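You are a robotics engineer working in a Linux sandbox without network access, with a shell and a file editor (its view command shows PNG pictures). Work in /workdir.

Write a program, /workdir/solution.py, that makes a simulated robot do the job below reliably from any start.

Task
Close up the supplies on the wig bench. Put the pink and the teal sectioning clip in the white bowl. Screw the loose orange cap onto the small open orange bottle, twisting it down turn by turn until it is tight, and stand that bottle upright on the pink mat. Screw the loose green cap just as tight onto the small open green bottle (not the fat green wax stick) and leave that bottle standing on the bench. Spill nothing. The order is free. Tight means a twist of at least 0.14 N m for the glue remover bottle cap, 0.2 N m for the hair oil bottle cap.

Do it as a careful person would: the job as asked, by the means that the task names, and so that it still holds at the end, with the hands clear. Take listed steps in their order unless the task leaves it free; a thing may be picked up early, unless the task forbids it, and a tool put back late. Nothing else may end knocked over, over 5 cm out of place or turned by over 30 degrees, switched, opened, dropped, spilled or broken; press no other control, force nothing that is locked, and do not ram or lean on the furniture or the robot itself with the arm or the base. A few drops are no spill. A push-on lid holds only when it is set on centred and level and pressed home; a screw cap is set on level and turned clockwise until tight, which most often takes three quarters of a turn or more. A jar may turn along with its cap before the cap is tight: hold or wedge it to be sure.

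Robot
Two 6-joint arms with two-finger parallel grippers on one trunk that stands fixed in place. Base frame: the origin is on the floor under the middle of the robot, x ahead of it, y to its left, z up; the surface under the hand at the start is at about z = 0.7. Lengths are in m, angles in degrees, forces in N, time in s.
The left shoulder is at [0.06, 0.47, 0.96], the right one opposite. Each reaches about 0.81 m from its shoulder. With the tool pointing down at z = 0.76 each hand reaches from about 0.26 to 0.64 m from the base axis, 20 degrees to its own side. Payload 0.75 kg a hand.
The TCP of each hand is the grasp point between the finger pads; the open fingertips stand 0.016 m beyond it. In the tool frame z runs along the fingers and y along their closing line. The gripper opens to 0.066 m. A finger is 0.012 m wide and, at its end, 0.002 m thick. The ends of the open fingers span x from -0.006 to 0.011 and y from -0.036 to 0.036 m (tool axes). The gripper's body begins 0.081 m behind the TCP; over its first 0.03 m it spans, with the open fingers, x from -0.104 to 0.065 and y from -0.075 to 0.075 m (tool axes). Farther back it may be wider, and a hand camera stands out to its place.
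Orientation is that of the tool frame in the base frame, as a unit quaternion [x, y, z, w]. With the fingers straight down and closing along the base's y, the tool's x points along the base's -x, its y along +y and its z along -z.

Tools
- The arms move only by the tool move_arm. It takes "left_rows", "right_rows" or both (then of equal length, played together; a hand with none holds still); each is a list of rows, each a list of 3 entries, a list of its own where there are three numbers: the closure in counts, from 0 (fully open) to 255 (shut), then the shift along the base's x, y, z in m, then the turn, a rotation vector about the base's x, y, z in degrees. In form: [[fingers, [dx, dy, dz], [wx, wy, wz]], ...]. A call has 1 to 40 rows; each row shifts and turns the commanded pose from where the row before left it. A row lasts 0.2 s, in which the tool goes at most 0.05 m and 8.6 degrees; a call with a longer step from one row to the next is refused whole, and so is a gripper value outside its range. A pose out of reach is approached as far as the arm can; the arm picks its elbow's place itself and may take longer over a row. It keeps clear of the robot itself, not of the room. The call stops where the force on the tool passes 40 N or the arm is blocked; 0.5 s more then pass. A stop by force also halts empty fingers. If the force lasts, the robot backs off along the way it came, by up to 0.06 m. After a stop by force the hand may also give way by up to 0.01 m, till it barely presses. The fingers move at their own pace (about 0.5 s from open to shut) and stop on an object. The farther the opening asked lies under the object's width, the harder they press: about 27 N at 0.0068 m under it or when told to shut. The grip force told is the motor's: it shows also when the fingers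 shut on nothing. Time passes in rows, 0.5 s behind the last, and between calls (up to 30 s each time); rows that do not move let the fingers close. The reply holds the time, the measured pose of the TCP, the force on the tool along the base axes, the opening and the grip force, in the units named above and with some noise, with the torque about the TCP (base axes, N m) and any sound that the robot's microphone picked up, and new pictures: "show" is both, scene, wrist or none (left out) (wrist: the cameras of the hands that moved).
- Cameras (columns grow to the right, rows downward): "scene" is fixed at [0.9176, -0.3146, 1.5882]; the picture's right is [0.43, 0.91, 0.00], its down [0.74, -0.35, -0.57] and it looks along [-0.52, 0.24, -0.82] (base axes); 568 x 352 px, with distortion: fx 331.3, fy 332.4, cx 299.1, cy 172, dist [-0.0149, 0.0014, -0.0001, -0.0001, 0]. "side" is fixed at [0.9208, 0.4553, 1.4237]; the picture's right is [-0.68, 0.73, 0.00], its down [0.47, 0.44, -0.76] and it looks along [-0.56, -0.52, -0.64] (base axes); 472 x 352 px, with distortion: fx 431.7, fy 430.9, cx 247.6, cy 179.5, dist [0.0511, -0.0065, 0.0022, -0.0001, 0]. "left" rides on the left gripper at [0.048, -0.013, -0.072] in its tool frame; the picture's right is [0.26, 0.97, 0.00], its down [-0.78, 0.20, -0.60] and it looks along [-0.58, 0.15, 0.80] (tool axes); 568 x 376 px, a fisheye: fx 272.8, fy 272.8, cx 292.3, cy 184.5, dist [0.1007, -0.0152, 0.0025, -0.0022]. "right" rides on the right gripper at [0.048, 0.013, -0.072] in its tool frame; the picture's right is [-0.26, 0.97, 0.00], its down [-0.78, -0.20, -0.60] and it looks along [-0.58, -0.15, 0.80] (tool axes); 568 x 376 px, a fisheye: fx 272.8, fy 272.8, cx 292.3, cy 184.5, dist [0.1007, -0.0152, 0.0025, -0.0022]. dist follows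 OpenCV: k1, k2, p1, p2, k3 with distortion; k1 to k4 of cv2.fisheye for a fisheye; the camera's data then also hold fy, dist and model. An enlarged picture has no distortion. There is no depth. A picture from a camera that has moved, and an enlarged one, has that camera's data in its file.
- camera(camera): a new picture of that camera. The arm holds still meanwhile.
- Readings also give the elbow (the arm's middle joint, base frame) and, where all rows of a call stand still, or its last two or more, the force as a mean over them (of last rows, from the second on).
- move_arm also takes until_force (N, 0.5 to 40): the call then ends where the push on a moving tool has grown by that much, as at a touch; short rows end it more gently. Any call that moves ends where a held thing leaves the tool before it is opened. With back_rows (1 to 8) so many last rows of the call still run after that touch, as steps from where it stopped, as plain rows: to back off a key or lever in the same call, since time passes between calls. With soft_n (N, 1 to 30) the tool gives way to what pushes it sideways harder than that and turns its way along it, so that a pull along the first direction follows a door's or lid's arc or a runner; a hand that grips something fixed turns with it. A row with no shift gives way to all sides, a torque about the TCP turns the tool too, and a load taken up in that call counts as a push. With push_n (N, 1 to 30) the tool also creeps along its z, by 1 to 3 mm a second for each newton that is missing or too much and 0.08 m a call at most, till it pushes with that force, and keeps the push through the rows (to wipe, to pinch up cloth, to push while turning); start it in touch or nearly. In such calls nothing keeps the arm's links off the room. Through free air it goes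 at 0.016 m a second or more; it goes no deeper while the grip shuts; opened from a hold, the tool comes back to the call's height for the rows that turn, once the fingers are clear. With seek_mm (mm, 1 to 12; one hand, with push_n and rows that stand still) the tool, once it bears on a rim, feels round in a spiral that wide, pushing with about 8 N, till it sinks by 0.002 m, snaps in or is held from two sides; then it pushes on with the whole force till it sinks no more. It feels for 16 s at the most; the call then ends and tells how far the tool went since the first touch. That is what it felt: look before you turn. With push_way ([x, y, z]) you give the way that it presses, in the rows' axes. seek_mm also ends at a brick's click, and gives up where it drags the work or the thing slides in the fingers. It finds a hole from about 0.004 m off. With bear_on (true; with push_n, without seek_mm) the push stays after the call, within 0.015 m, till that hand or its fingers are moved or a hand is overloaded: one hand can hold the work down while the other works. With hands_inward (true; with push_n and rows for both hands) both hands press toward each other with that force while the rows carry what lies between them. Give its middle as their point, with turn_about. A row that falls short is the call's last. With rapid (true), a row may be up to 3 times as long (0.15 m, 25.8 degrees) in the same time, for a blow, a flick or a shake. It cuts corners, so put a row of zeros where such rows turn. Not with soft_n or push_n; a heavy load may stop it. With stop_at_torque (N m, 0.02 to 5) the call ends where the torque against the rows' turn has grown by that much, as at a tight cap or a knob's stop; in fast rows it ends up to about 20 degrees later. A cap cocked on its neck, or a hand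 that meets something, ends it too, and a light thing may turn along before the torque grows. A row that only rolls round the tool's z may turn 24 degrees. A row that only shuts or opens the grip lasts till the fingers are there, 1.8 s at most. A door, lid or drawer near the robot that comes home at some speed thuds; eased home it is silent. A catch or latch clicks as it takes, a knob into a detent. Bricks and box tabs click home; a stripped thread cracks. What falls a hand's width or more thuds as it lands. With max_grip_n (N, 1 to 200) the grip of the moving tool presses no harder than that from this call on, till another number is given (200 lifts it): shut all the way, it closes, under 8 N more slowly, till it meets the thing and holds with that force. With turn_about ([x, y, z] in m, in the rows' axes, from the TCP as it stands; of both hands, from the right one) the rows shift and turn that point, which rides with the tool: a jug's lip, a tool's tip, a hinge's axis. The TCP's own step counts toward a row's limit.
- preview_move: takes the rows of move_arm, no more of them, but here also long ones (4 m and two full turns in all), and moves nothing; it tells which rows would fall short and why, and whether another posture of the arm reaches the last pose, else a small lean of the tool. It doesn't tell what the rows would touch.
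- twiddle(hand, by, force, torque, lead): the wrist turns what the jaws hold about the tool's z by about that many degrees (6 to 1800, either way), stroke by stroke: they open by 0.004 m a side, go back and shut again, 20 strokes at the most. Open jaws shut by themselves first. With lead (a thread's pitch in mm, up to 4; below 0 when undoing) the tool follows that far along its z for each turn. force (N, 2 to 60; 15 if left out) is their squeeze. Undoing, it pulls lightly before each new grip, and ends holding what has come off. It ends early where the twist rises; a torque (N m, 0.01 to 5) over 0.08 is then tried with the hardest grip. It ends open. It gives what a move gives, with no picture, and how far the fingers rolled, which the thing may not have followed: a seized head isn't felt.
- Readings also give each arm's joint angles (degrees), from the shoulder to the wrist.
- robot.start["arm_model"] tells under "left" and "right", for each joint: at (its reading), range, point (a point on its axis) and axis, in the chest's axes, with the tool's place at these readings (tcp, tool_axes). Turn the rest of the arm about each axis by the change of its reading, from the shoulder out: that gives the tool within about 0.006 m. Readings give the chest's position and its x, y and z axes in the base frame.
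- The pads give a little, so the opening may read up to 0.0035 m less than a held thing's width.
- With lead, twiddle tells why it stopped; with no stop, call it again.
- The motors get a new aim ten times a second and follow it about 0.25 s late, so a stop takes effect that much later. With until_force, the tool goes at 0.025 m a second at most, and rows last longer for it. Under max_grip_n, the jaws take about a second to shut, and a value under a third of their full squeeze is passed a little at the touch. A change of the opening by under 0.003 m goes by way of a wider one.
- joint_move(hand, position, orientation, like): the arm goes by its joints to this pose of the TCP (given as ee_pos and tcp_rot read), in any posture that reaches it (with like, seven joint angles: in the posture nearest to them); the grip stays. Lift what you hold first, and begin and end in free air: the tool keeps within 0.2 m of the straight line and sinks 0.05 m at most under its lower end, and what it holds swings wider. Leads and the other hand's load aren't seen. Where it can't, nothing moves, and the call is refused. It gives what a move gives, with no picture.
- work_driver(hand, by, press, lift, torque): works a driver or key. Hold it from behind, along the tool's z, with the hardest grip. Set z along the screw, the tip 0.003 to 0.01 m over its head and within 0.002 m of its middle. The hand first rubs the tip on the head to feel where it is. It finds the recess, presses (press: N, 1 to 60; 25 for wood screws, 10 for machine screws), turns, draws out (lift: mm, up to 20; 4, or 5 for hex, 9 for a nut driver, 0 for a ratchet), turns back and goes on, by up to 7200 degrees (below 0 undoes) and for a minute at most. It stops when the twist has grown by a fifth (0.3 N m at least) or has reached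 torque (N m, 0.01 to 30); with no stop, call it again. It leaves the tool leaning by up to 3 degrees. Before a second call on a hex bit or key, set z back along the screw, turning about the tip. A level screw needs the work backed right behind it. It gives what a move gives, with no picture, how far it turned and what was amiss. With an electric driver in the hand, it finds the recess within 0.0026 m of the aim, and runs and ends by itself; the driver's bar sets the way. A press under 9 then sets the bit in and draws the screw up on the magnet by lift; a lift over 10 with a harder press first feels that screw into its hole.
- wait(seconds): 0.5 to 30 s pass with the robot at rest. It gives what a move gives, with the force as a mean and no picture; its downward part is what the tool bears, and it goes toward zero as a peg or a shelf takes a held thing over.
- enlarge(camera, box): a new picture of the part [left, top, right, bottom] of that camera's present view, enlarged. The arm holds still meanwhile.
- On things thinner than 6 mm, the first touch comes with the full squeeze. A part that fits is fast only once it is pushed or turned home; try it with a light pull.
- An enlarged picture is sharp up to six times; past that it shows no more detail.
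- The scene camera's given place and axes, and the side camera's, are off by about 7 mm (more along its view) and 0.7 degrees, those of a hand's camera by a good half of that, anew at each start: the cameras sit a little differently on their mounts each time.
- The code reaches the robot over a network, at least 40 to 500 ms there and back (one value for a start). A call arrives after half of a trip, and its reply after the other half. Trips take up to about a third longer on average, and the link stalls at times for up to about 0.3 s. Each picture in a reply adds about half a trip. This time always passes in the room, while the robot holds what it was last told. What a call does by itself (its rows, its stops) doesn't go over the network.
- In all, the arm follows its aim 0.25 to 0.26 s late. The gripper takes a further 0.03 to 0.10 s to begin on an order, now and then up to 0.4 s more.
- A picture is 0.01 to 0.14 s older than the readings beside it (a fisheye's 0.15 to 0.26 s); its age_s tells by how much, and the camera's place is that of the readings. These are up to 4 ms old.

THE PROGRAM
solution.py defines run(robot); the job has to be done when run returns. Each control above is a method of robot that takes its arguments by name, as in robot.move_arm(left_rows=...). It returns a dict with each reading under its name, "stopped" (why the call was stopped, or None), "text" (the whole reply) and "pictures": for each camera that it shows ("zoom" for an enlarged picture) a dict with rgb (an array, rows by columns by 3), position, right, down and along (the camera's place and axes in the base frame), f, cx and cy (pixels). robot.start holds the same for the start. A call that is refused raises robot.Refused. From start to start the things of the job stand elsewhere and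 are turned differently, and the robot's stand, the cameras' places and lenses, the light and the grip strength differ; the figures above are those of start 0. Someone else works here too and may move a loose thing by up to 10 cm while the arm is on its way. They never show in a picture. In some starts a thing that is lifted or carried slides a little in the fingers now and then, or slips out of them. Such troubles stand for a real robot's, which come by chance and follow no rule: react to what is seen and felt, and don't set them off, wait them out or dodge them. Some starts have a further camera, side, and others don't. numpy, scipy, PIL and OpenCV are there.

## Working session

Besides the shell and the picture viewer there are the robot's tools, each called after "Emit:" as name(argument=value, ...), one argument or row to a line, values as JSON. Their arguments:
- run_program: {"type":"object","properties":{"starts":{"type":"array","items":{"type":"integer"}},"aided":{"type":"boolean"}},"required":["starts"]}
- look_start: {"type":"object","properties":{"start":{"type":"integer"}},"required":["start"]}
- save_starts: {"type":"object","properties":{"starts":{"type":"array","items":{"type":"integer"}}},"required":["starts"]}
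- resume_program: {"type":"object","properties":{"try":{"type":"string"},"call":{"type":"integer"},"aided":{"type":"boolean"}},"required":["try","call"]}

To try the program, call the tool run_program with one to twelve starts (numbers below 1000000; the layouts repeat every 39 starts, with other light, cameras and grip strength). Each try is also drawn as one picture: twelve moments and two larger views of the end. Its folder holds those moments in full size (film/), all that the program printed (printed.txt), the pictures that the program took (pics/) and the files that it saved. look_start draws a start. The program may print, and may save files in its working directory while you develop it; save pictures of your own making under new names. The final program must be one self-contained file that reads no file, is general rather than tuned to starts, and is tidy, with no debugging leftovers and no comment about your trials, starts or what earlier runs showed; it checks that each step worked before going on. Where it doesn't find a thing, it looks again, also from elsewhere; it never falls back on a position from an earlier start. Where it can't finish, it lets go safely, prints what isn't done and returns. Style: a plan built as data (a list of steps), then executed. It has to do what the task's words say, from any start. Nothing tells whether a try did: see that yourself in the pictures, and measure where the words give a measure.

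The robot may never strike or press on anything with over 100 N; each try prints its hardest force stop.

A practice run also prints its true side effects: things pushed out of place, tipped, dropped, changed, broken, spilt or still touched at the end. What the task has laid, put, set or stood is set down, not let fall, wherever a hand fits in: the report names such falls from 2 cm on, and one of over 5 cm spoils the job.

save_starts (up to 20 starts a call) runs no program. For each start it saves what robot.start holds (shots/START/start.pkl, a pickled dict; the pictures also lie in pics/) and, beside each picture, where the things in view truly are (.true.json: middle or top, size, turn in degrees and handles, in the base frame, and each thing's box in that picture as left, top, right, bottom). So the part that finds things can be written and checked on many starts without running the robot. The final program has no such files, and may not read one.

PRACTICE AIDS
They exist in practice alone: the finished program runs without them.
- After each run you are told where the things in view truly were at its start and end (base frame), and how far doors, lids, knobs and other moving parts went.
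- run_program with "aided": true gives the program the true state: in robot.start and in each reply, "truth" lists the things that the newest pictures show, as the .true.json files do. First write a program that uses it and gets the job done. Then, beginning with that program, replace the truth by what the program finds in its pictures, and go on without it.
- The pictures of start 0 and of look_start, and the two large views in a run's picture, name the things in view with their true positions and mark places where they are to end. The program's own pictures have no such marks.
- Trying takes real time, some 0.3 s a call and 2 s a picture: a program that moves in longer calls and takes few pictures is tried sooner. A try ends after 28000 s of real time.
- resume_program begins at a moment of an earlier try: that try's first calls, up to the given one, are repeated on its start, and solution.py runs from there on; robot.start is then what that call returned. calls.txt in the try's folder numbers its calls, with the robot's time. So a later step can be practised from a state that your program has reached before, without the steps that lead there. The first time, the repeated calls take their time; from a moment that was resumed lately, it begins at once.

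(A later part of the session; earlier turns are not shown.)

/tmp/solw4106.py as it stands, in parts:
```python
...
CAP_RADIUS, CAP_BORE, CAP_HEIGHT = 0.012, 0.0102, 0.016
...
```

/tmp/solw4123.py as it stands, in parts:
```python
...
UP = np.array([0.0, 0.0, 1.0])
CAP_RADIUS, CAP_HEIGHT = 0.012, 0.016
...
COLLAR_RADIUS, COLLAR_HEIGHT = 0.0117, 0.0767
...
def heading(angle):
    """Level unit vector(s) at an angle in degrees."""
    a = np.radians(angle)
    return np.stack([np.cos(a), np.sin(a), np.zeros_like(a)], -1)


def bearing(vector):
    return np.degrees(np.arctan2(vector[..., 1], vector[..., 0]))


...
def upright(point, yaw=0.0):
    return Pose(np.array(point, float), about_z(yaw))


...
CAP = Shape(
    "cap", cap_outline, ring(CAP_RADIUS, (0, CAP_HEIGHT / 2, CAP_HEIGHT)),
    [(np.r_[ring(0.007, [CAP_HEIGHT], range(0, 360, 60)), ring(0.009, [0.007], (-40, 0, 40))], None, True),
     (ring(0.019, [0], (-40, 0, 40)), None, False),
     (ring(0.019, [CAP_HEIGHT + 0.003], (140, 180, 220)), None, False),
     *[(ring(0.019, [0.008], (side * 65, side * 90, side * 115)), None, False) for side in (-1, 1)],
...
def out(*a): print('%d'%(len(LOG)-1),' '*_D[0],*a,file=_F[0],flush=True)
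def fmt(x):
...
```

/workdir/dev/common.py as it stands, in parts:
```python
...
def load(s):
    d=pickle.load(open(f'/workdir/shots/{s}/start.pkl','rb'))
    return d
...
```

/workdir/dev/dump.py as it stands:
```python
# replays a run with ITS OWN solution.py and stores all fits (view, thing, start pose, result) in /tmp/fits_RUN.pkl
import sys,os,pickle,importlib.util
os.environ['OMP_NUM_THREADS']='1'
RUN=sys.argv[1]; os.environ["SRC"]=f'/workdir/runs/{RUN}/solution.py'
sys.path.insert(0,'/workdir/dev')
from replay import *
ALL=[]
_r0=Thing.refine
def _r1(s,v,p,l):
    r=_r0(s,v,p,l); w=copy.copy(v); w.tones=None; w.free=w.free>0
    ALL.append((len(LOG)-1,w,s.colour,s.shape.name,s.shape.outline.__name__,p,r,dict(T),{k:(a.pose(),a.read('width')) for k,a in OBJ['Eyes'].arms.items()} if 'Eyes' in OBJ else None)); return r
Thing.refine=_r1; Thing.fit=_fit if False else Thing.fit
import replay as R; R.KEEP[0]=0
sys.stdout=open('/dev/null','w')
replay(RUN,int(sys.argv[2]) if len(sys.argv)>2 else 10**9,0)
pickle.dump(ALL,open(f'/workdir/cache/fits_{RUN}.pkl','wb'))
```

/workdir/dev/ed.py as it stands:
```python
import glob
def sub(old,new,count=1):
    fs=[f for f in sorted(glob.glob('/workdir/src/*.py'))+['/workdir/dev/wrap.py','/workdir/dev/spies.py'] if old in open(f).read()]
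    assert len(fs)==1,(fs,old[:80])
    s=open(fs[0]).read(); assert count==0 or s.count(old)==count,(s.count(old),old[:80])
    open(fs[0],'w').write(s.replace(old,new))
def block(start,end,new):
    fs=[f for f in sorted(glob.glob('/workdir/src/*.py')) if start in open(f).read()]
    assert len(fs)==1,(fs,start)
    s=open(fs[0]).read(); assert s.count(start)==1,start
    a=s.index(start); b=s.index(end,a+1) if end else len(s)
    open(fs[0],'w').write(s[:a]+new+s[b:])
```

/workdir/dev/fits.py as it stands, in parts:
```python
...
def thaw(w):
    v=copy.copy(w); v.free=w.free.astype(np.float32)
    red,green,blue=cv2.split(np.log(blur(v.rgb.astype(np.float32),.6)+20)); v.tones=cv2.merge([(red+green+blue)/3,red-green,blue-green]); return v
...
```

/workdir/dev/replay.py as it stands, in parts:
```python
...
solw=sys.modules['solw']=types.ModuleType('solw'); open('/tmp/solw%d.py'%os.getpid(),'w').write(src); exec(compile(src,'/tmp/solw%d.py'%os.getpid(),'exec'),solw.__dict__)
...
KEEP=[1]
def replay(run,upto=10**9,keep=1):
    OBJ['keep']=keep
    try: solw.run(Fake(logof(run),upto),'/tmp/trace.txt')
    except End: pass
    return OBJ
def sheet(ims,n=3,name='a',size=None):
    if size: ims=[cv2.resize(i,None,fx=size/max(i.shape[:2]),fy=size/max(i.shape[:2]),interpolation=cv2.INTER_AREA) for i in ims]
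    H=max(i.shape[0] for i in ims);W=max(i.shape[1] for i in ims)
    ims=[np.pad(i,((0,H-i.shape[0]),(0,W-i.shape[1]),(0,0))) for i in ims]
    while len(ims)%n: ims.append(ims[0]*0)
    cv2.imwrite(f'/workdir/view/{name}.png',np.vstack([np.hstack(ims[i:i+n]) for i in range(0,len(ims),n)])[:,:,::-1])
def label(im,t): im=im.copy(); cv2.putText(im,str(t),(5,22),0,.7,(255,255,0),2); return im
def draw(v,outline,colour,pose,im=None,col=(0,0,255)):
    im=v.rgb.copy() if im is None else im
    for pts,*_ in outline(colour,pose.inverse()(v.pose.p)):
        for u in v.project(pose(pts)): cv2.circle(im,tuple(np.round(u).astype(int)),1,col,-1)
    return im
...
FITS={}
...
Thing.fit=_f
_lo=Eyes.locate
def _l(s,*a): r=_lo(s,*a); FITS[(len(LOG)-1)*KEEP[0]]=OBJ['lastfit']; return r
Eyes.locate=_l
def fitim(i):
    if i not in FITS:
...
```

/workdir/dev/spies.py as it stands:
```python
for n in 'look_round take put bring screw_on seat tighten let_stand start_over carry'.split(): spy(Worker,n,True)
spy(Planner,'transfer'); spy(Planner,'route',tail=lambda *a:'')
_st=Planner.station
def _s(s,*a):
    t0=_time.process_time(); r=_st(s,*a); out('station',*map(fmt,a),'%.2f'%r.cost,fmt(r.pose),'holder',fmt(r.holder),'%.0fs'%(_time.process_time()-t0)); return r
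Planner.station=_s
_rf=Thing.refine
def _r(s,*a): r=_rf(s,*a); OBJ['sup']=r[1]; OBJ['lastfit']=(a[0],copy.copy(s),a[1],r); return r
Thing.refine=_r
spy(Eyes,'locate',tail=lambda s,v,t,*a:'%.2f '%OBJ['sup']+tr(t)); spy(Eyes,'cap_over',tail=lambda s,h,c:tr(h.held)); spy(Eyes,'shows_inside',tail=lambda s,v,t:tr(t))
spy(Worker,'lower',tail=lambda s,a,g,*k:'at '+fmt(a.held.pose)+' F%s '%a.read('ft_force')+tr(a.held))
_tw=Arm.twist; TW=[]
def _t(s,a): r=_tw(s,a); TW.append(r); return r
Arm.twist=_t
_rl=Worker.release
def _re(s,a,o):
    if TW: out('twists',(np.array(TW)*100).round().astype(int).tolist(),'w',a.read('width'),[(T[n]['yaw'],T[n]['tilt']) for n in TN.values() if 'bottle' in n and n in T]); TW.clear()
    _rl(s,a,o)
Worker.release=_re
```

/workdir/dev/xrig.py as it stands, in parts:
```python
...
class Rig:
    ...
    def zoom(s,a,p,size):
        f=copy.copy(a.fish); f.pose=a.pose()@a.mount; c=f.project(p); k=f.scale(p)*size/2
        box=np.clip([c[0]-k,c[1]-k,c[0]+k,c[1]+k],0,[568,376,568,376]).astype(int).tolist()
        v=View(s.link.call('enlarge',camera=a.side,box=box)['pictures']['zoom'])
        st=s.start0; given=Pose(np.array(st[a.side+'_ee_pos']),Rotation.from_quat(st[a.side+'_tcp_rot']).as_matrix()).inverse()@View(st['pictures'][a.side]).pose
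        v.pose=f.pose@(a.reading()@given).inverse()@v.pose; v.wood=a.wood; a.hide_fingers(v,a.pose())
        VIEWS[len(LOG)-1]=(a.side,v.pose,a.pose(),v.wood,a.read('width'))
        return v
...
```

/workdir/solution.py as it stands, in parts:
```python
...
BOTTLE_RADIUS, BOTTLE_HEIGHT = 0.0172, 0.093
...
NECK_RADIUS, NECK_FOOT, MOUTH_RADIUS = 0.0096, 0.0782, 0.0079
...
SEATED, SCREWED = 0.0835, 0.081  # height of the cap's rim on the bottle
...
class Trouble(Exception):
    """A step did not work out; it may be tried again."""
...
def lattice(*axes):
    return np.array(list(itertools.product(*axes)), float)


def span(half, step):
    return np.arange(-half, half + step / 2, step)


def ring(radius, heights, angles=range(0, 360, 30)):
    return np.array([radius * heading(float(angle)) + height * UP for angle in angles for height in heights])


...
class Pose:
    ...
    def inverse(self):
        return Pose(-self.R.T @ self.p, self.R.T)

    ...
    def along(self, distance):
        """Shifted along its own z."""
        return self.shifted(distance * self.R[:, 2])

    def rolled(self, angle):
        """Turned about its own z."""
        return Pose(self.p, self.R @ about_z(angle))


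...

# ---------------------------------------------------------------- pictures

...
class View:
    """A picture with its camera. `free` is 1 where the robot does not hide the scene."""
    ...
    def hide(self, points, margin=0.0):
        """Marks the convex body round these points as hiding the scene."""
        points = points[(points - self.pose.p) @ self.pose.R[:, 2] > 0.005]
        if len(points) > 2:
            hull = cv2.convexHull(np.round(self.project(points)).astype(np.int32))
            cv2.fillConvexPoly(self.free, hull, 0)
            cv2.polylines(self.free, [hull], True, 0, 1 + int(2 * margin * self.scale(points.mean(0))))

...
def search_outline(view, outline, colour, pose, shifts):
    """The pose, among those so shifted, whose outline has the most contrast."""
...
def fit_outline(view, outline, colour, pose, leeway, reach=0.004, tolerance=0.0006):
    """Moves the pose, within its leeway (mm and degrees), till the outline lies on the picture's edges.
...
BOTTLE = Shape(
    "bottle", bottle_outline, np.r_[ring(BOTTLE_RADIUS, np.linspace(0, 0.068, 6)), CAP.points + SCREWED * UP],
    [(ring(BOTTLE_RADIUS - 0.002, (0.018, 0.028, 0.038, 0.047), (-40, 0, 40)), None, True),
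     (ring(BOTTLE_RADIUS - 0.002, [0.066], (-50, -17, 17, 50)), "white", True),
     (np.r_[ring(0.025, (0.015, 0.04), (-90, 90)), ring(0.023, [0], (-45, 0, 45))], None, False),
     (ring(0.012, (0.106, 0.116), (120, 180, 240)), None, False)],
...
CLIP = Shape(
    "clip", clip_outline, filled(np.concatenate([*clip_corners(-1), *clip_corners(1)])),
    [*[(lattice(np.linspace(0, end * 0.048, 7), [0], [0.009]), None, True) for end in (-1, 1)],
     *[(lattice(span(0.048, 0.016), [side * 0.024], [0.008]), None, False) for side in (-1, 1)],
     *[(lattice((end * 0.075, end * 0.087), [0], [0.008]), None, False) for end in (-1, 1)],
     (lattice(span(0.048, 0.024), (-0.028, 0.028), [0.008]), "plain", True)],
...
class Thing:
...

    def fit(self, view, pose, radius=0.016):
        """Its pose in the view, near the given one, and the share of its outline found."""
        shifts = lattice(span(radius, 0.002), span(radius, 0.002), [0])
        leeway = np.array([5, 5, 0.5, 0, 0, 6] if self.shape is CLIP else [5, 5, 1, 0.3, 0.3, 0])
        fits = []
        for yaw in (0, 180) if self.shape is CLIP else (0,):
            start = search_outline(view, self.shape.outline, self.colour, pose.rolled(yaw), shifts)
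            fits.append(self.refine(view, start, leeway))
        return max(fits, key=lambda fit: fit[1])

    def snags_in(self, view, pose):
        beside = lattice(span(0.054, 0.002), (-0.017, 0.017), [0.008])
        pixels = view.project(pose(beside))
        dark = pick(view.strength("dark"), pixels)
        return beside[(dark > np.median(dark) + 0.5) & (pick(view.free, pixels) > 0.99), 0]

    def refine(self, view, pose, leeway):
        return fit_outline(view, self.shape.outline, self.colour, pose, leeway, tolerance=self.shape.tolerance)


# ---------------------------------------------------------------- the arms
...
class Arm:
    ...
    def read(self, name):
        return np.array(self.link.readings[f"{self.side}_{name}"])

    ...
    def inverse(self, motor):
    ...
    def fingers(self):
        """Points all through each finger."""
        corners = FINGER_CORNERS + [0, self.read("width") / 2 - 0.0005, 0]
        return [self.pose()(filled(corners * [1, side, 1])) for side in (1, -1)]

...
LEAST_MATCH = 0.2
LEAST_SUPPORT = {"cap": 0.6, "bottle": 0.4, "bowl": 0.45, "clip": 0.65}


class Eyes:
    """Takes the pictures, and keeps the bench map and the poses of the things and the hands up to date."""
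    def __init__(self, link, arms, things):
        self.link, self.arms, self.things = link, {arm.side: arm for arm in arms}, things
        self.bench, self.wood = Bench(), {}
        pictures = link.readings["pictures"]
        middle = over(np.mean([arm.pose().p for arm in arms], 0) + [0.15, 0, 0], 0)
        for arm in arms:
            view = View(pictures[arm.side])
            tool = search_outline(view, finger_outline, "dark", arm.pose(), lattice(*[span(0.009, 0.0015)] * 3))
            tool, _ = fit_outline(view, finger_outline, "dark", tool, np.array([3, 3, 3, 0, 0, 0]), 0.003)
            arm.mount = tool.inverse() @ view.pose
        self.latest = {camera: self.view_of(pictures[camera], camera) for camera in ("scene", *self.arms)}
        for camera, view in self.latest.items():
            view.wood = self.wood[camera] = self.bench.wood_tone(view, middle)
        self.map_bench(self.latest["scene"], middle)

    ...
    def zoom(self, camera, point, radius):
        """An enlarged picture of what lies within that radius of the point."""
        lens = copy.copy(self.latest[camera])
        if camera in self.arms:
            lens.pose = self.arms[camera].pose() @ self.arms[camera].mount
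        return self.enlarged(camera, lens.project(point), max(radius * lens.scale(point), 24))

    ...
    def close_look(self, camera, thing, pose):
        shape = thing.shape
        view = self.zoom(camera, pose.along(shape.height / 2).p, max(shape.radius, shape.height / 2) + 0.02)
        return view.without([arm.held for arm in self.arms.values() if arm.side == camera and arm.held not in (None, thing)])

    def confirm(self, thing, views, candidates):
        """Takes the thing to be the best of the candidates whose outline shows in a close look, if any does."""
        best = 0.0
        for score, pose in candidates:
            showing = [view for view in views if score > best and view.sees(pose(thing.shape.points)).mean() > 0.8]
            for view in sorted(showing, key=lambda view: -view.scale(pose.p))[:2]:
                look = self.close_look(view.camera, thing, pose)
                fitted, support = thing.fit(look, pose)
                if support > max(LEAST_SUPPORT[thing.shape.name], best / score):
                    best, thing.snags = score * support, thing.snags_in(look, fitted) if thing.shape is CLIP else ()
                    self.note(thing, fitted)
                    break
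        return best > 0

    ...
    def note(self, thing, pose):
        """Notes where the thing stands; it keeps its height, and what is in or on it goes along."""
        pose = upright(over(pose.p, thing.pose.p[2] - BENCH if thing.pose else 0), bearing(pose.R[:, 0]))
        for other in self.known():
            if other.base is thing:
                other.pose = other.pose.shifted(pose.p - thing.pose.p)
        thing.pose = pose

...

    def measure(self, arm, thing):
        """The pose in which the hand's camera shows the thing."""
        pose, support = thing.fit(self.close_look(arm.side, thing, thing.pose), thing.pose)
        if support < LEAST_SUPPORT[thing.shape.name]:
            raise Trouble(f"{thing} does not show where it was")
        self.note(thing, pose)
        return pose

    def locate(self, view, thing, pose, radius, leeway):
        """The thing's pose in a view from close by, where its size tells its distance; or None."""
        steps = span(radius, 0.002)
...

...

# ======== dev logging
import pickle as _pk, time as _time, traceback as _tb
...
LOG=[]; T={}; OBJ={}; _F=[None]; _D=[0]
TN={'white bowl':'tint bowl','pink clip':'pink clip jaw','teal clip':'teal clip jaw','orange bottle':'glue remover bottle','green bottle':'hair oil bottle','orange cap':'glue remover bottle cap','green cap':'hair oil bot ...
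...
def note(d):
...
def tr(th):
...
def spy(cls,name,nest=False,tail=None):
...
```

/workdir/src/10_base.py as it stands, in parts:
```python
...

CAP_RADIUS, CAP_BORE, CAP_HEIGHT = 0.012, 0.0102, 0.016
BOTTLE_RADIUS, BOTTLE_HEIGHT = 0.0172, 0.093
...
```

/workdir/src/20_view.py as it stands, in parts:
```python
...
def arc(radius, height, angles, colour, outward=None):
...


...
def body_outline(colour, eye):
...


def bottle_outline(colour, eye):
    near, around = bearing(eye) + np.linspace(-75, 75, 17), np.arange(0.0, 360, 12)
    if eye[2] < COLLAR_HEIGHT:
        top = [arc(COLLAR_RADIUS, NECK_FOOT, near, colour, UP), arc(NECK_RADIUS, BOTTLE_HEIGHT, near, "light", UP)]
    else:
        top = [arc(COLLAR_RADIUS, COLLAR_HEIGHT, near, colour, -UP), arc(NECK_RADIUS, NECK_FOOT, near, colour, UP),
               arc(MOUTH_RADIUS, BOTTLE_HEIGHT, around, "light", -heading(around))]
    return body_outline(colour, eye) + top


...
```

```bash
cd /workdir && cp runs/018_start0/solution.py /tmp/old018.py && python - <<'E'
import sys; sys.path.insert(0,'dev')
from ed import *
block('    def fit(self, view, pose, radius=0.016):','    def snags_in','''    def fit(self, view, pose, leeway):
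        """Its pose in the view, near the given one, and the share of its outline found."""
        shape, starts = self.shape, [pose]
        if shape is CLIP:
            starts, leeway = [pose, pose.rolled(180)], (*leeway[:2], 0.5, 0, 0, 6)
        fits = [fit_outline(view, shape.outline, self.colour, start, leeway, shape.tolerance) for start in starts]
        return max(fits, key=lambda fit: fit[1])

''')
sub('''
    def refine(self, view, pose, leeway):
        return fit_outline(view, self.shape.outline, self.colour, pose, leeway, tolerance=self.shape.tolerance)
''','')
sub('''LEAST_SUPPORT = {"cap": 0.6, "bottle": 0.4, "bowl": 0.45, "clip": 0.65}
''','''LEAST_SUPPORT = {"cap": 0.6, "bottle": 0.5, "bowl": 0.5, "clip": 0.65}
# How far a thing may be from where it is thought to be: shifts in mm and turns in degrees.
ROUGHLY, CLOSELY, IN_HAND = (8, 8, 1.5, 0.5, 0.5, 0), (4, 4, 1.5, 0.5, 0.5, 0), (5, 5, 5, 4, 4, 0)
''')
sub('''            tool = search_outline(view, finger_outline, "dark", arm.pose(), lattice(*[span(0.009, 0.0015)] * 3))
            tool, _ = fit_outline(view, finger_outline, "dark", tool, np.array([3, 3, 3, 0, 0, 0]), 0.003)
''','''            tool, _ = fit_outline(view, finger_outline, "dark", arm.pose(), (4, 4, 4, 0, 0, 0))
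''')
sub('fitted, support = thing.fit(look, pose)','fitted, support = thing.fit(look, pose, ROUGHLY)')
block('    def measure(self, arm, thing):',None,'''    def locate(self, view, thing, leeway):
        pose, support = thing.fit(view, thing.pose, leeway)
        if support < LEAST_SUPPORT[thing.shape.name]:
            raise Trouble(f"{thing} does not show where it should be")
        return pose

    def measure(self, arm, thing, leeway=CLOSELY):
        """The pose in which the hand's camera shows the thing."""
        pose = self.locate(self.close_look(arm.side, thing, thing.pose), thing, leeway)
        self.note(thing, pose)
        return pose

    def measure_load(self, arm):
        """Measures how the carried thing sits in the fingers."""
        thing = arm.held
        seen, support = thing.fit(self.close_look(arm.side, thing, thing.pose), thing.pose, IN_HAND)
        if support > LEAST_SUPPORT[thing.shape.name]:
            thing.pose, arm.load = seen, arm.pose().inverse() @ seen

    def cap_over(self, holder, cap):
        """The cap's pose in the frame of the bottle that this hand steadies, as that hand's camera shows them."""
        view = self.zoom(holder.side, holder.held.pose.along(SEATED).p, 0.04)
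        view.free[2:-2, 2:-2] = 1
        bottle = self.locate(view, replace(holder.held, shape=BOTTLE), (2, 2, 2, 0.7, 0.7, 0))
        view.hide(bottle(ring(NECK_RADIUS, (NECK_FOOT, BOTTLE_HEIGHT))), 0.0005)
        if cap.base:
            return bottle.inverse() @ self.locate(view, replace(cap, pose=bottle.along(SCREWED)), (0.5, 0.5, 3, 2, 2, 0))
        return bottle.inverse() @ self.locate(view, cap, (4, 4, 3, 2, 2, 0))


''')
sub('''_rf=Thing.refine
def _r(s,*a): r=_rf(s,*a); OBJ['sup']=r[1]; OBJ['lastfit']=(a[0],copy.copy(s),a[1],r); return r
Thing.refine=_r
spy(Eyes,'locate',tail=lambda s,v,t,*a:'%.2f '%OBJ['sup']+tr(t)); spy(Eyes,'cap_over',tail=lambda s,h,c:tr(h.held));''','''def _rel(h,c):
    a,b=(T.get(TN[str(t)[4:]]) for t in (c,h.held)); return 'true %s'%((np.array(a['centre'])-b['centre']+[0,0,.0385])@h.held.pose.R) if a and b else ''
spy(Eyes,'cap_over',tail=lambda s,h,c:_rel(h,c));''')
s=open('dev/replay.py').read()
s=s.replace('''_lo=Eyes.locate
def _l(s,*a): r=_lo(s,*a); FITS[(len(LOG)-1)*KEEP[0]]=OBJ['lastfit']; return r
Eyes.locate=_l
''','')
open('dev/replay.py','w').write(s)
s=open('dev/dump.py').read()
s=s.replace('_r0=Thing.refine','_r0=Thing.fit').replace('Thing.refine=_r1; Thing.fit=_fit if False else Thing.fit','Thing.fit=_r1')
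open('dev/dump.py','w').write(s)
E
cat dev/fits.py dev/common.py; cat > /tmp/t1.py <<'E'
import sys,types; sys.path.insert(0,'/workdir/dev')
from fits import *
import common
old=sys.modules['old']=types.ModuleType('old'); exec(open('/tmp/old018.py').read().split('# ======== dev')[0],old.__dict__)
D=[];S=[];O=[]
for n in range(0,39):
    st=pickle.load(open(f'/workdir/shots/{n}/start.pkl','rb'))
    for side in('left','right'):
        P=Pose(np.array(st[side+'_ee_pos']),Rotation.from_quat(st[side+'_tcp_rot']).as_matrix())
        v=old.View(st['pictures'][side]); Q=old.Pose(P.p,P.R)
        t=old.search_outline(v,old.finger_outline,'dark',Q,lattice(*[span(.009,.0015)]*3)); t,s0=old.fit_outline(v,old.finger_outline,'dark',t,np.array([3,3,3,0,0,0]),.003)
        u,s1=fit_outline(View(st['pictures'][side]),finger_outline,'dark',P,(4,4,4,0,0,0))
        D.append((u.p-t.p)@P.R*1e3); S.append((s0,s1)); O.append((u.p-P.p)@P.R*1e3)
D=np.array(D);O=np.array(O);print(D.mean(0),D.std(0),np.abs(D).max(0),np.min(S,0),np.mean(S,0),O.mean(0),O.std(0),(O-D).std(0))
E
python /tmp/t1.py
```

```text
import sys; sys.path.insert(0,'/workdir/dev')
from replay import *
_C={}
def fits(run):
    if run not in _C: _C[run]=pickle.load(open(f'/workdir/cache/fits_{run}.pkl','rb'))
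    return _C[run]
def thaw(w):
    v=copy.copy(w); v.free=w.free.astype(np.float32)
    red,green,blue=cv2.split(np.log(blur(v.rgb.astype(np.float32),.6)+20)); v.tones=cv2.merge([(red+green+blue)/3,red-green,blue-green]); return v
def show(run,i):
    im=None; t=''
    last={f[3]:f for f in fits(run) if f[0]==i}
    for k,w,c,n,o,p,(P,s),*_ in last.values():
        im=draw(w,getattr(solw,o),c,P,im); t+=' %.2f'%s
    im[cv2.Canny((w.free*255).astype(np.uint8),50,100)>0]=(255,0,0)
    return label(im,str(i)+t)
if __name__=='__main__':
    ims=[]
    for a in sys.argv[1:]:
        if '_' in a: run=a
        else: ims.append(show(run,int(a)))
    sheet(ims,3,size=500)
import pickle, json, glob, numpy as np, cv2, os
def load(s):
    d=pickle.load(open(f'/workdir/shots/{s}/start.pkl','rb'))
    return d
def truth(s):
    T={}
    clips=[]
    for f in glob.glob(f'/workdir/shots/{s}/pics/*.true.json'):
        for t in json.load(open(f))['things']:
            if t['name']=='sectioning clip': clips.append(t)
            else: T[t['name']]=t
    for c in ('pink','teal','black'):
        j=T.get(c+' clip jaw')
        if j and clips:
            T[c]=min(clips,key=lambda t:np.linalg.norm(np.array(t['centre'])-j['centre']))
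    return T
[-0.008 -0.008  0.021] [0.125 0.065 0.394] [1.075 0.56  3.313] [0.854 0.667] [0.978 0.975] [ 0.006 -0.28  -0.644] [3.523 2.657 4.212] [3.532 2.654 4.386]
```

```bash
cd /workdir && sed -i 's/(4,4,4,0,0,0)/(6,6,6,0,0,0)/' /tmp/t1.py && python /tmp/t1.py && sed -i 's/arm.pose(), (4, 4, 4, 0, 0, 0))/arm.pose(), (6, 6, 6, 0, 0, 0))/' src/50_eyes.py
cat > /tmp/t2.py <<'E'
import sys; sys.path.insert(0,'/workdir/dev')
from fits import *
def groups(run):
    G={}
    for f in fits(run): G.setdefault(f[0],[]).append(f)
    return G
ims=[]
for RUN in ('018_start0','018_start1','018_start12'):
    for i,g in groups(RUN).items():
        if {f[3] for f in g}!={'cap','bottle'}: continue
        v=thaw(g[0][1]); v.free[2:-2,2:-2]=1; Tr=g[0][7]; closed=g[0][4]!='bottle_outline'
        tc,tb=(np.array(Tr[n]['centre']) for n in('glue remover bottle cap','glue remover bottle')); d=tc-tb+[0,0,.0465-.008]
        B,s1=Thing('orange',BOTTLE).fit(v,upright(g[0][5].p),(2,2,2,.7,.7,0))
        v.hide(B(ring(NECK_RADIUS,(NECK_FOOT,BOTTLE_HEIGHT))),.0005)
        c=B.along(SCREWED) if closed else upright(B.p+d+np.random.default_rng(i).normal(size=3)*.002)
        C,s2=Thing('orange',CAP).fit(v,c,(.5,.5,3,2,2,0) if closed else (4,4,3,2,2,0))
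        print(RUN,i,closed,'%.2f %.2f'%(s1,s2),((C.p-B.along(.0465).p+.0465*UP-d)*1e3).round(1),fmt(B.inverse()@C),d,Tr['glue remover bottle cap']['tilt'])
        if closed or len(ims)<1: ims.append(label(draw(v,cap_outline,'orange',C,draw(v,bottle_outline,'orange',B)),i))
sheet(ims,3,size=500)
E
python /tmp/t2.py
```

```text
[ 0.004 -0.001 -0.017] [0.017 0.011 0.071] [0.073 0.042 0.202] [0.854 0.822] [0.978 0.978] [ 0.017 -0.273 -0.682] [3.525 2.651 4.34 ] [3.532 2.654 4.386]
-1  fit (0.4524 0.0431 0.7020 y0 t0) [6] -> [(0.4552 0.0441 0.7044 y-0 t1) 0.768] right orange bottle  
-1  fit (0.4540 0.0418 0.8102 y0 t0) [6] -> [(0.4561 0.0456 0.8140 y-0 t1) 0.841] right orange cap  
018_start0 217 False 0.77 0.84 [-0.3  1.7  1. ] (0.0003 -0.0004 0.1096 y-0 t2) [ 0.001 -0.001  0.108] 2
-1  fit (0.4524 0.0431 0.7020 y0 t0) [6] -> [(0.4550 0.0441 0.7043 y-0 t1) 0.71] right orange bottle  
-1  fit (0.4529 0.0419 0.8120 y0 t0) [6] -> [(0.4534 0.0430 0.8111 y-0 t1) 0.842] right orange cap  
018_start0 222 False 0.71 0.84 [0.2 2.1 1.3] (-0.0020 -0.0029 0.1068 y-0 t2) [-0.002 -0.004  0.105] 2
-1  fit (0.4544 0.0431 0.7020 y0 t0) [6] -> [(0.4562 0.0441 0.7033 y-0 t1) 0.667] right orange bottle  
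-1  fit (0.4544 0.0406 0.8097 y0 t0) [6] -> [(0.4543 0.0422 0.8113 y0 t2) 0.862] right orange cap  
018_start0 230 False 0.67 0.86 [0.  0.5 0.5] (-0.0021 -0.0033 0.1080 y-0 t2) [-0.002 -0.003  0.107] 3
-1  fit (0.4524 0.0431 0.7020 y0 t0) [6] -> [(0.4557 0.0435 0.7036 y-0 t1) 0.698] right orange bottle  
-1  fit (0.4552 0.0340 0.8112 y0 t0) [6] -> [(0.4543 0.0405 0.8103 y0 t1) 0.857] right orange cap  
018_start0 238 False 0.70 0.86 [0.4 1.4 1.2] (-0.0018 -0.0044 0.1066 y-0 t2) [-0.002 -0.005  0.105] 2
-1  fit (0.4544 0.0431 0.7020 y0 t0) [6] -> [(0.4565 0.0439 0.7033 y-0 t1) 0.619] right orange bottle  
-1  fit (0.4527 0.0405 0.8141 y0 t0) [6] -> [(0.4529 0.0405 0.8113 y0 t1) 0.87] right orange cap  
018_start0 251 False 0.62 0.87 [-0.8 -0.   0.5] (-0.0040 -0.0048 0.1079 y-0 t1) [-0.003 -0.004  0.107] 2
-1  fit (0.4524 0.0431 0.7020 y0 t0) [6] -> [(0.4557 0.0436 0.7034 y-0 t1) 0.735] right orange bottle  
-1  fit (0.4549 0.0394 0.8123 y0 t0) [6] -> [(0.4547 0.0436 0.8100 y-0 t1) 0.845] right orange cap  
018_start0 256 False 0.73 0.85 [0.8 1.3 2. ] (-0.0015 -0.0017 0.1065 y-0 t2) [-0.002 -0.002  0.104] 2
-1  fit (0.4544 0.0431 0.7020 y0 t0) [6] -> [(0.4557 0.0443 0.7032 y-0 t1) 0.683] right orange bottle  
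-1  fit (0.4577 0.0373 0.8100 y0 t0) [6] -> [(0.4544 0.0409 0.8114 y-0 t1) 0.871] right orange cap  
018_start0 266 False 0.68 0.87 [-0.4  1.   0.7] (-0.0016 -0.0049 0.1082 y-0 t2) [-0.001 -0.005  0.107] 2
-1  fit (0.4524 0.0431 0.7020 y0 t0) [6] -> [(0.4554 0.0436 0.7033 y-0 t1) 0.675] right orange bottle  
-1  fit (0.4551 0.0383 0.8117 y0 t0) [6] -> [(0.4537 0.0412 0.8105 y0 t1) 0.866] right orange cap  
018_start0 269 False 0.68 0.87 [0.2 0.9 1.7] (-0.0020 -0.0040 0.1071 y-0 t1) [-0.002 -0.004  0.105] 2
-1  fit (0.4282 0.0200 0.7020 y0 t0) [6] -> [(0.4306 0.0216 0.7042 y-0 t1) 0.804] right orange bottle  
-1  fit (0.4333 0.0181 0.8134 y0 t0) [6] -> [(0.4320 0.0217 0.8131 y-0 t1) 0.809] right orange cap  
018_start0 382 False 0.80 0.81 [-0.6  2.4  1.5] (0.0013 -0.0017 0.1090 y-0 t2) [ 0.002 -0.003  0.107] 0
-1  fit (0.4282 0.0200 0.7020 y0 t0) [6] -> [(0.4306 0.0217 0.7043 y-0 t1) 0.801] right orange bottle  
-1  fit (0.4318 0.0230 0.8124 y0 t0) [6] -> [(0.4297 0.0247 0.8137 y-0 t2) 0.822] right orange cap  
018_start0 385 False 0.80 0.82 [-0.9  2.2  2. ] (-0.0010 0.0011 0.1095 y-0 t3) [0.    0.    0.107] 0
-1  fit (0.4422 0.0332 0.7020 y0 t0) [6] -> [(0.4432 0.0336 0.7060 y0 t1) 0.804] right orange bottle  
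-1  fit (0.4459 0.0362 0.8133 y0 t0) [6] -> [(0.4454 0.0329 0.8151 y-0 t1) 0.85] right orange cap  
018_start1 270 False 0.80 0.85 [-0.8 -0.2  0.5] (0.0022 -0.0019 0.1090 y-0 t1) [ 0.003 -0.001  0.108] 2
-1  fit (0.4422 0.0332 0.7020 y0 t0) [6] -> [(0.4432 0.0336 0.7061 y-0 t1) 0.805] right orange bottle  
-1  fit (0.4492 0.0388 0.8163 y0 t0) [6] -> [(0.4470 0.0381 0.8187 y0 t2) 0.843] right orange cap  
018_start1 273 False 0.80 0.84 [-0.2  0.   1.1] (0.0037 0.0033 0.1127 y-0 t2) [0.004 0.004 0.111] 2
-1  fit (0.2819 0.0591 0.7020 y0 t0) [6] -> [(0.2824 0.0563 0.7039 y0 t1) 0.737] left orange bottle  
-1  fit (0.2814 0.0562 0.8112 y0 t0) [6] -> [(0.2814 0.0553 0.8113 y0 t1) 0.824] left orange cap  
018_start1 392 False 0.74 0.82 [-0.2 -1.5  0.9] (-0.0015 0.0001 0.1074 y0 t2) [-0.001  0.001  0.106] 0
-1  fit (0.2839 0.0591 0.7020 y0 t0) [6] -> [(0.2826 0.0562 0.7041 y0 t1) 0.734] left orange bottle  
-1  fit (0.2803 0.0514 0.8156 y0 t0) [6] -> [(0.2807 0.0490 0.8188 y0 t1) 0.869] left orange cap  
018_start1 396 False 0.73 0.87 [ 0.  -0.7  2.2] (-0.0022 -0.0060 0.1148 y0 t1) [-0.002 -0.006  0.112] 0
-1  fit (0.4479 0.0281 0.7020 y0 t0) [6] -> [(0.4489 0.0293 0.7025 y-0 t1) 0.753] right orange bottle  
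-1  fit (0.4446 0.0321 0.8142 y0 t0) [6] -> [(0.4448 0.0330 0.8138 y-0 t2) 0.852] right orange cap  
018_start12 197 False 0.75 0.85 [0.6 1.1 0.8] (-0.0047 0.0024 0.1114 y-0 t2) [-0.005  0.002  0.11 ] 0
-1  fit (0.4479 0.0281 0.7020 y0 t0) [6] -> [(0.4488 0.0293 0.7025 y-0 t1) 0.766] right orange bottle  
-1  fit (0.4515 0.0315 0.8150 y0 t0) [6] -> [(0.4511 0.0343 0.8170 y-0 t1) 0.858] right orange cap  
018_start12 200 False 0.77 0.86 [0.  1.5 1. ] (0.0016 0.0039 0.1145 y-0 t2) [0.002 0.003 0.113] 0
-1  fit (0.4499 0.0301 0.7020 y0 t0) [6] -> [(0.4514 0.0314 0.7023 y-0 t1) 0.734] right orange bottle  
-1  fit (0.4518 0.0325 0.7833 y-0 t1) [6] -> [(0.4515 0.0326 0.7844 y-0 t1) 0.92] right orange cap  
018_start12 340 True 0.73 0.92 [-0.2  0.6  1.6] (-0.0004 0.0001 0.0821 y-0 t1) [0.    0.    0.081] 0
-1  fit (0.4463 0.0288 0.7000 y0 t0) [6] -> [(0.4474 0.0298 0.7019 y-0 t1) 0.757] right orange bottle  
-1  fit (0.4476 0.0311 0.7828 y-0 t1) [6] -> [(0.4473 0.0313 0.7837 y0 t2) 0.831] right orange cap  
018_start12 410 True 0.76 0.83 [0.8 0.7 1.3] (-0.0003 0.0001 0.0818 y-0 t1) [-0.001  0.     0.081] 0
```

View /workdir/view/a.png

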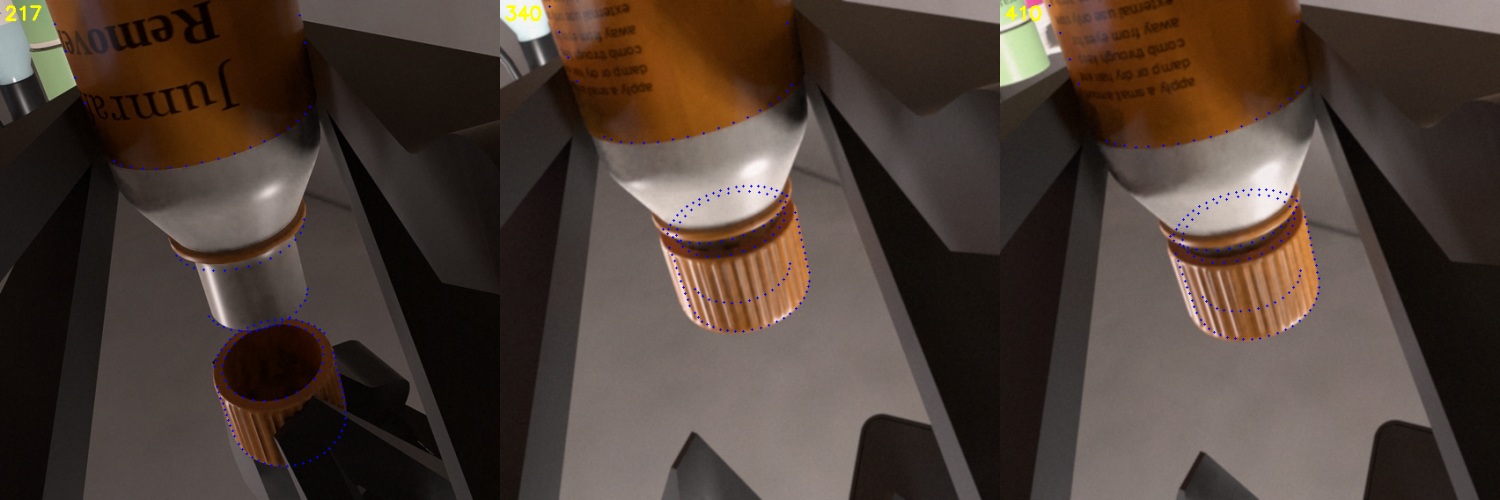

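```bash
cd /workdir && cat > dev/ev1.py <<'E'
import sys; sys.path.insert(0,'/workdir/dev')
from fits import *
solw._F[0]=open('/dev/null','w')
def groups(run):
    G={}
    for f in fits(run): G.setdefault(f[0],[]).append(f)
    return G
def capover(outline,runs=('018_start0','018_start1','018_start12')):
  ims=[];E=[]
  for RUN in runs:
    for i,g in groups(RUN).items():
        if {f[3] for f in g}!={'cap','bottle'}: continue
        v=thaw(g[0][1]); v.free[2:-2,2:-2]=1; Tr=g[0][7]; closed=g[0][4]!='bottle_outline'
        tc,tb=(np.array(Tr[n]['centre']) for n in('glue remover bottle cap','glue remover bottle')); d=tc-tb+[0,0,.0465-.008]
        B,s1=Thing('orange',replace(BOTTLE,outline=outline)).fit(v,upright(g[0][5].p),(2,2,2,.7,.7,0))
        v.hide(B(ring(NECK_RADIUS,(NECK_FOOT,BOTTLE_HEIGHT))),.0005)
        c=B.along(SCREWED) if closed else upright(B.p+d+np.random.default_rng(i).normal(size=3)*.002)
        C,s2=Thing('orange',CAP).fit(v,c,(.5,.5,3,2,2,0) if closed else (4,4,3,2,2,0))
        h=heading(bearing(B.p-v.pose.p)); e=(C.p-B.along(.0465).p+.0465*UP-d)*1e3
        E.append([e@h,np.cross(h,e)[2],e[2],s1,s2,np.degrees(B.R[:,2]@h),np.degrees(np.cross(h,B.R[:,2])[2])])
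        if i in (217,270,392): ims.append(label(draw(v,cap_outline,'orange',C,draw(v,outline,'orange',B)),i))
  sheet(ims,3,size=640); return np.array(E)
if __name__=='__main__':
  for cr,ch,nr,nh in ((.0117,.0782,.0096,.093),(.0117,.0772,.0096,.093),(.0112,.0775,.0096,.093),(.0112,.0775,.009,.093),(.0112,.0775,.009,.0925)):
    def o(colour,eye):
        near=bearing(eye)+np.linspace(-75,75,17)
        return body_outline(colour,eye)+[arc(cr,ch,near,colour,UP),arc(nr,nh,near,'light',UP)]
    E=capover(o); print(cr,ch,nr,nh,E.mean(0).round(2),E.std(0).round(2))
E
python dev/ev1.py
```

```text
0.0117 0.0782 0.0096 0.093 [0.99 0.42 1.22 0.74 0.85 0.79 0.15] [0.75 0.53 0.51 0.05 0.02 0.14 0.08]
0.0117 0.0772 0.0096 0.093 [1.17 0.26 1.12 0.91 0.85 0.69 0.18] [0.72 0.58 0.68 0.07 0.02 0.25 0.17]
0.0112 0.0775 0.0096 0.093 [1.3  0.25 1.16 0.92 0.85 0.68 0.21] [0.73 0.57 0.72 0.07 0.02 0.27 0.2 ]
0.0112 0.0775 0.009 0.093 [1.87 0.25 1.36 0.89 0.85 0.47 0.12] [0.84 0.6  0.76 0.06 0.02 0.18 0.2 ]
0.0112 0.0775 0.009 0.0925 [2.21 0.25 1.48 0.86 0.85 0.32 0.08] [0.96 0.61 0.75 0.06 0.02 0.14 0.16]
```

View /workdir/view/a.png

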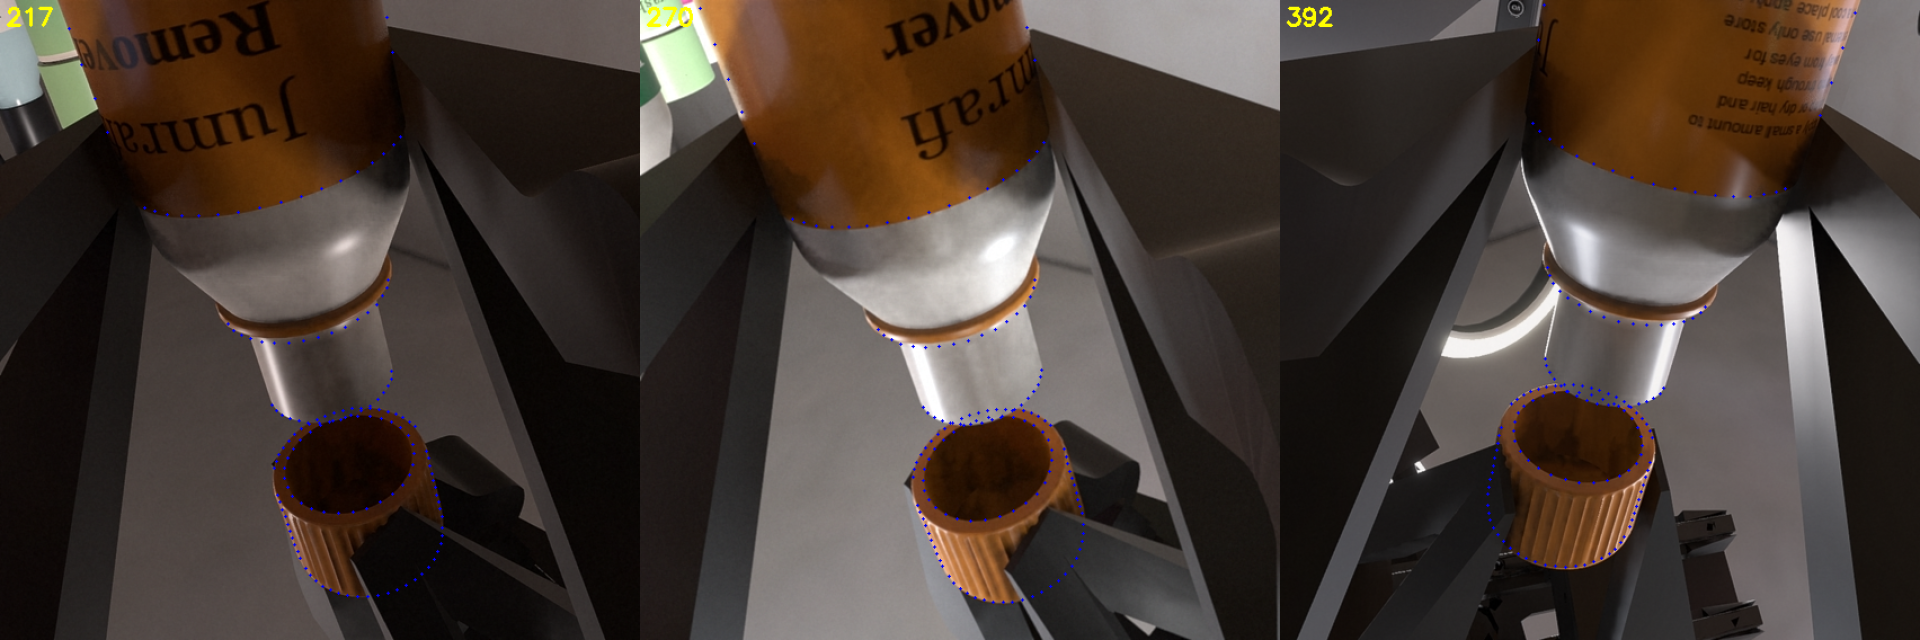

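```bash
cd /workdir && cat > /tmp/t3.py <<'E'
import sys; sys.path.insert(0,'/workdir/dev')
from ev1 import *
for ch,nr,nh,R,b in ((.0767,.0096,.093,.012,.0102),(.0767,.0098,.093,.012,.0102),(.0767,.0096,.093,.0118,.0100),(.0767,.0096,.093,.012,.0099),(.0767,.0096,.093,.0119,.0101),(.0767,.0096,.0935,.012,.0102)):
    solw.CAP_RADIUS,solw.CAP_BORE=R,b
    def o(colour,eye):
        near=bearing(eye)+np.linspace(-75,75,17)
        return body_outline(colour,eye)+[arc(.0117,ch,near,colour,UP),arc(nr,nh,near,'light',UP)]
    E=capover(o); print(ch,nr,nh,R,b,E.mean(0).round(2),E.std(0).round(2))
E
python /tmp/t3.py
```

```text
0.0767 0.0096 0.093 0.012 0.0102 [1.48 0.22 1.16 0.93 0.85 0.62 0.19] [0.78 0.6  0.77 0.06 0.02 0.28 0.23]
0.0767 0.0098 0.093 0.012 0.0102 [1.36 0.24 1.12 0.93 0.85 0.66 0.23] [0.74 0.57 0.73 0.05 0.02 0.28 0.2 ]
0.0767 0.0096 0.093 0.0118 0.01 [0.43 0.23 0.19 0.93 0.85 0.62 0.19] [0.67 0.58 0.55 0.06 0.02 0.28 0.23]
0.0767 0.0096 0.093 0.012 0.0099 [0.83 0.21 0.58 0.93 0.85 0.62 0.19] [0.68 0.59 0.62 0.06 0.02 0.28 0.23]
0.0767 0.0096 0.093 0.0119 0.0101 [0.96 0.23 0.67 0.93 0.85 0.62 0.19] [0.71 0.59 0.63 0.06 0.02 0.28 0.23]
0.0767 0.0096 0.0935 0.012 0.0102 [1.24 0.23 1.05 0.93 0.85 0.7  0.23] [0.76 0.57 0.8  0.06 0.03 0.35 0.21]
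```

```bash
cd /workdir && python - <<'E'
import sys; sys.path.insert(0,'dev')
from ed import *
sub('CAP_RADIUS, CAP_BORE, CAP_HEIGHT = 0.012, 0.0102, 0.016','CAP_RADIUS, CAP_BORE, CAP_HEIGHT = 0.0118, 0.0099, 0.016')
sub('top = [arc(COLLAR_RADIUS, NECK_FOOT, near, colour, UP), arc(NECK','top = [arc(COLLAR_RADIUS, COLLAR_HEIGHT, near, colour, UP), arc(NECK')
E
cat dev/xrig.py | head -30; cat > solution.py <<'E'
import numpy as np, pickle
from scipy.spatial.transform import Rotation as Ro
def run(robot):
    st=robot.start; out=[]
    p0=np.array(st['right_ee_pos']); R0=Ro.from_quat(st['right_tcp_rot'])
    for y in (.1,.0,-.1,-.2,-.3,-.45):
      for z in (.72,.76,.86):
        for lean,dy in ((0,0),(30,0),(0,90),(0,-70),(30,-70),(80,0),(80,-30)):
            if lean==80 and z==.72: continue
            yaw=np.degrees(np.arctan2(y+.47,.2))+dy
            R=Ro.from_euler('ZY',[yaw,180-lean],degrees=True)
            rows=[[130,(np.array([.36,y,z])-p0).tolist(),(R*R0.inv()).as_rotvec(degrees=True).tolist()]]+[[130,[-.01,0,0],[0,0,0]]]*20
            t=robot.preview_move(right_rows=rows)['text']; out.append((y,z,lean,dy,yaw,t))
    pickle.dump(out,open('prev.pkl','wb')); print(out[0][-1][:600])
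E
```

```text
import pickle, time, os
np.set_printoptions(precision=4, suppress=True, linewidth=170)
LOG=[]; T={}
_call=Link.call
def note(d):
    for t in d.get('truth') or []:
        T[t['name']]=t
def _lc(s,name,**k):
    d=_call(s,name,**k); LOG.append((name,k,d)); note(d); return d
Link.call=_lc
def tp(n): return np.array(T[n]['centre'])
def extra(d): return ' | '.join(l[:400] for l in d['text'].split('\n') if not l.startswith(('left_', 'right_', 'chest', 'truth', 'clock')) and 'allow a turn' not in l)
def say(a,tag,goal=None):
    P=a.pose()
    print(len(LOG)-1,tag,a.side[0],P.p,'' if goal is None else ('e',((P.p-goal.p)*1e3).round(1).tolist(),turn_of(P.R@goal.R.T).round(1).tolist()),'F',a.read('ft_force'),'M',a.read('moment'),'w',a.read('width'),a.read('gripper_force'))
class Rig:
    def __init__(s,robot):
        s.link=Link(robot); s.arms={h:Arm(s.link,h) for h in('left','right')}; s.bench=Bench()
        s.mid=sum(a.reading().p for a in s.arms.values())/2+[.15,0,0]
        v=View(robot.start['pictures']['scene']); s.scene=v
        for a in s.arms.values(): a.hide_links(v)
        wood=s.bench.wood_tone(v,s.mid)
        c=v.project(over(s.mid,0)); k=v.scale(over(s.mid,0))*.42
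        for dx,dy in lattice((-1,0),(-1,0)):
            box=np.clip([c[0]+dx*k-4,c[1]+dy*k*.8-4,c[0]+dx*k+k+4,c[1]+(dy+1)*k*.8+4],0,[568,352,568,352]).astype(int).tolist()
            t=View(s.link.call('enlarge',camera='scene',box=box)['pictures']['zoom']); t.wood=wood
            for a in s.arms.values(): a.hide_links(t)
            s.bench.add(t)
        for h,a in s.arms.items():
            v=View(robot.start['pictures'][h]); P=a.reading()
```

Emit:
run_program(
  starts=[1],
  aided=true,
)

```text
start 1: the program ran to its end; ended at 9 s after 114 calls; force stops 0; side effects: none; picture: runs/019_start1/film.png
truly, at the start (base frame, m): sectioning clip middle [0.306, 0.273, 0.705], turned 123.0 degrees; tint bowl middle [0.256, -0.091, 0.729], turned -90.0 degrees; sectioning clip middle [0.299, -0.214, 0.705], turned 14.0 degrees; glue remover bottle middle [0.488, 0.221, 0.746], turned -58.0 degrees; heat mat top [0.63, -0.12, 0.703], turned 82.0 degrees; hair oil bottle middle [0.513, 0.068, 0.746], turned -57.0 degrees; pink clip jaw middle [0.306, 0.273, 0.712], turned to -0.0 degrees (shut 0.0, open 28.0); teal clip jaw middle [0.299, -0.214, 0.712], turned to -0.0 degrees (shut 0.0, open 28.0); black clip jaw middle [0.518, 0.36, 0.712], turned to -0.0 degrees (shut 0.0, open 28.0); sectioning clip middle [0.519, 0.36, 0.705], turned -1.0 degrees; wax stick cap middle [0.66, 0.33, 0.806], turned -78.0 degrees; hot comb cord middle [0.437, -0.262, 0.721]; glue remover bottle cap middle [0.59, 0.18, 0.708], turned -90.0 degrees; hair oil bottle cap middle [0.58, 0.1, 0.708], turned -90.0 degrees; green hair wax stick middle [0.66, 0.33, 0.758], turned -78.0 degrees
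truly, at the end (base frame, m): sectioning clip middle [0.306, 0.273, 0.705], turned 123.0 degrees; tint bowl middle [0.256, -0.091, 0.729], turned -90.0 degrees; sectioning clip middle [0.299, -0.214, 0.705], turned 14.0 degrees; glue remover bottle middle [0.488, 0.221, 0.746], turned -58.0 degrees; heat mat top [0.63, -0.12, 0.703], turned 82.0 degrees; hair oil bottle middle [0.513, 0.068, 0.746], turned -57.0 degrees; pink clip jaw middle [0.306, 0.273, 0.712], turned to -0.0 degrees (shut 0.0, open 28.0); teal clip jaw middle [0.299, -0.214, 0.712], turned to -0.0 degrees (shut 0.0, open 28.0); black clip jaw middle [0.518, 0.36, 0.712], turned to -0.0 degrees (shut 0.0, open 28.0); sectioning clip middle [0.519, 0.36, 0.705], turned -1.0 degrees; wax stick cap middle [0.66, 0.33, 0.806], turned -78.0 degrees; hot comb cord middle [0.437, -0.262, 0.721]; glue remover bottle cap middle [0.59, 0.18, 0.708], turned -90.0 degrees; hair oil bottle cap middle [0.58, 0.1, 0.708], turned -90.0 degrees; green hair wax stick middle [0.66, 0.33, 0.758], turned -78.0 degrees
truly, parts that move: pink clip jaw turns from 0 (shut) to 28 (open) degrees: -0 at the start, -0 to -0 on the way, -0 at the end; teal clip jaw turns from 0 (shut) to 28 (open) degrees: -0 at the start, -0 to -0 on the way, -0 at the end; black clip jaw turns from 0 (shut) to 28 (open) degrees: -0 at the start, -0 to -0 on the way, -0 at the end
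right hand would fall short: row 1, 2, 3, 4, 5, 6, 7, 8, 9, 10, 11, 12, 13, 14, 15, 16, 17, 18, 19, 20, 21 (row 1: joint 2 at its end (1 is at the shoulder); short by 0.074 m and 14.0 degrees; no clear posture reaches the last pose from here)
```

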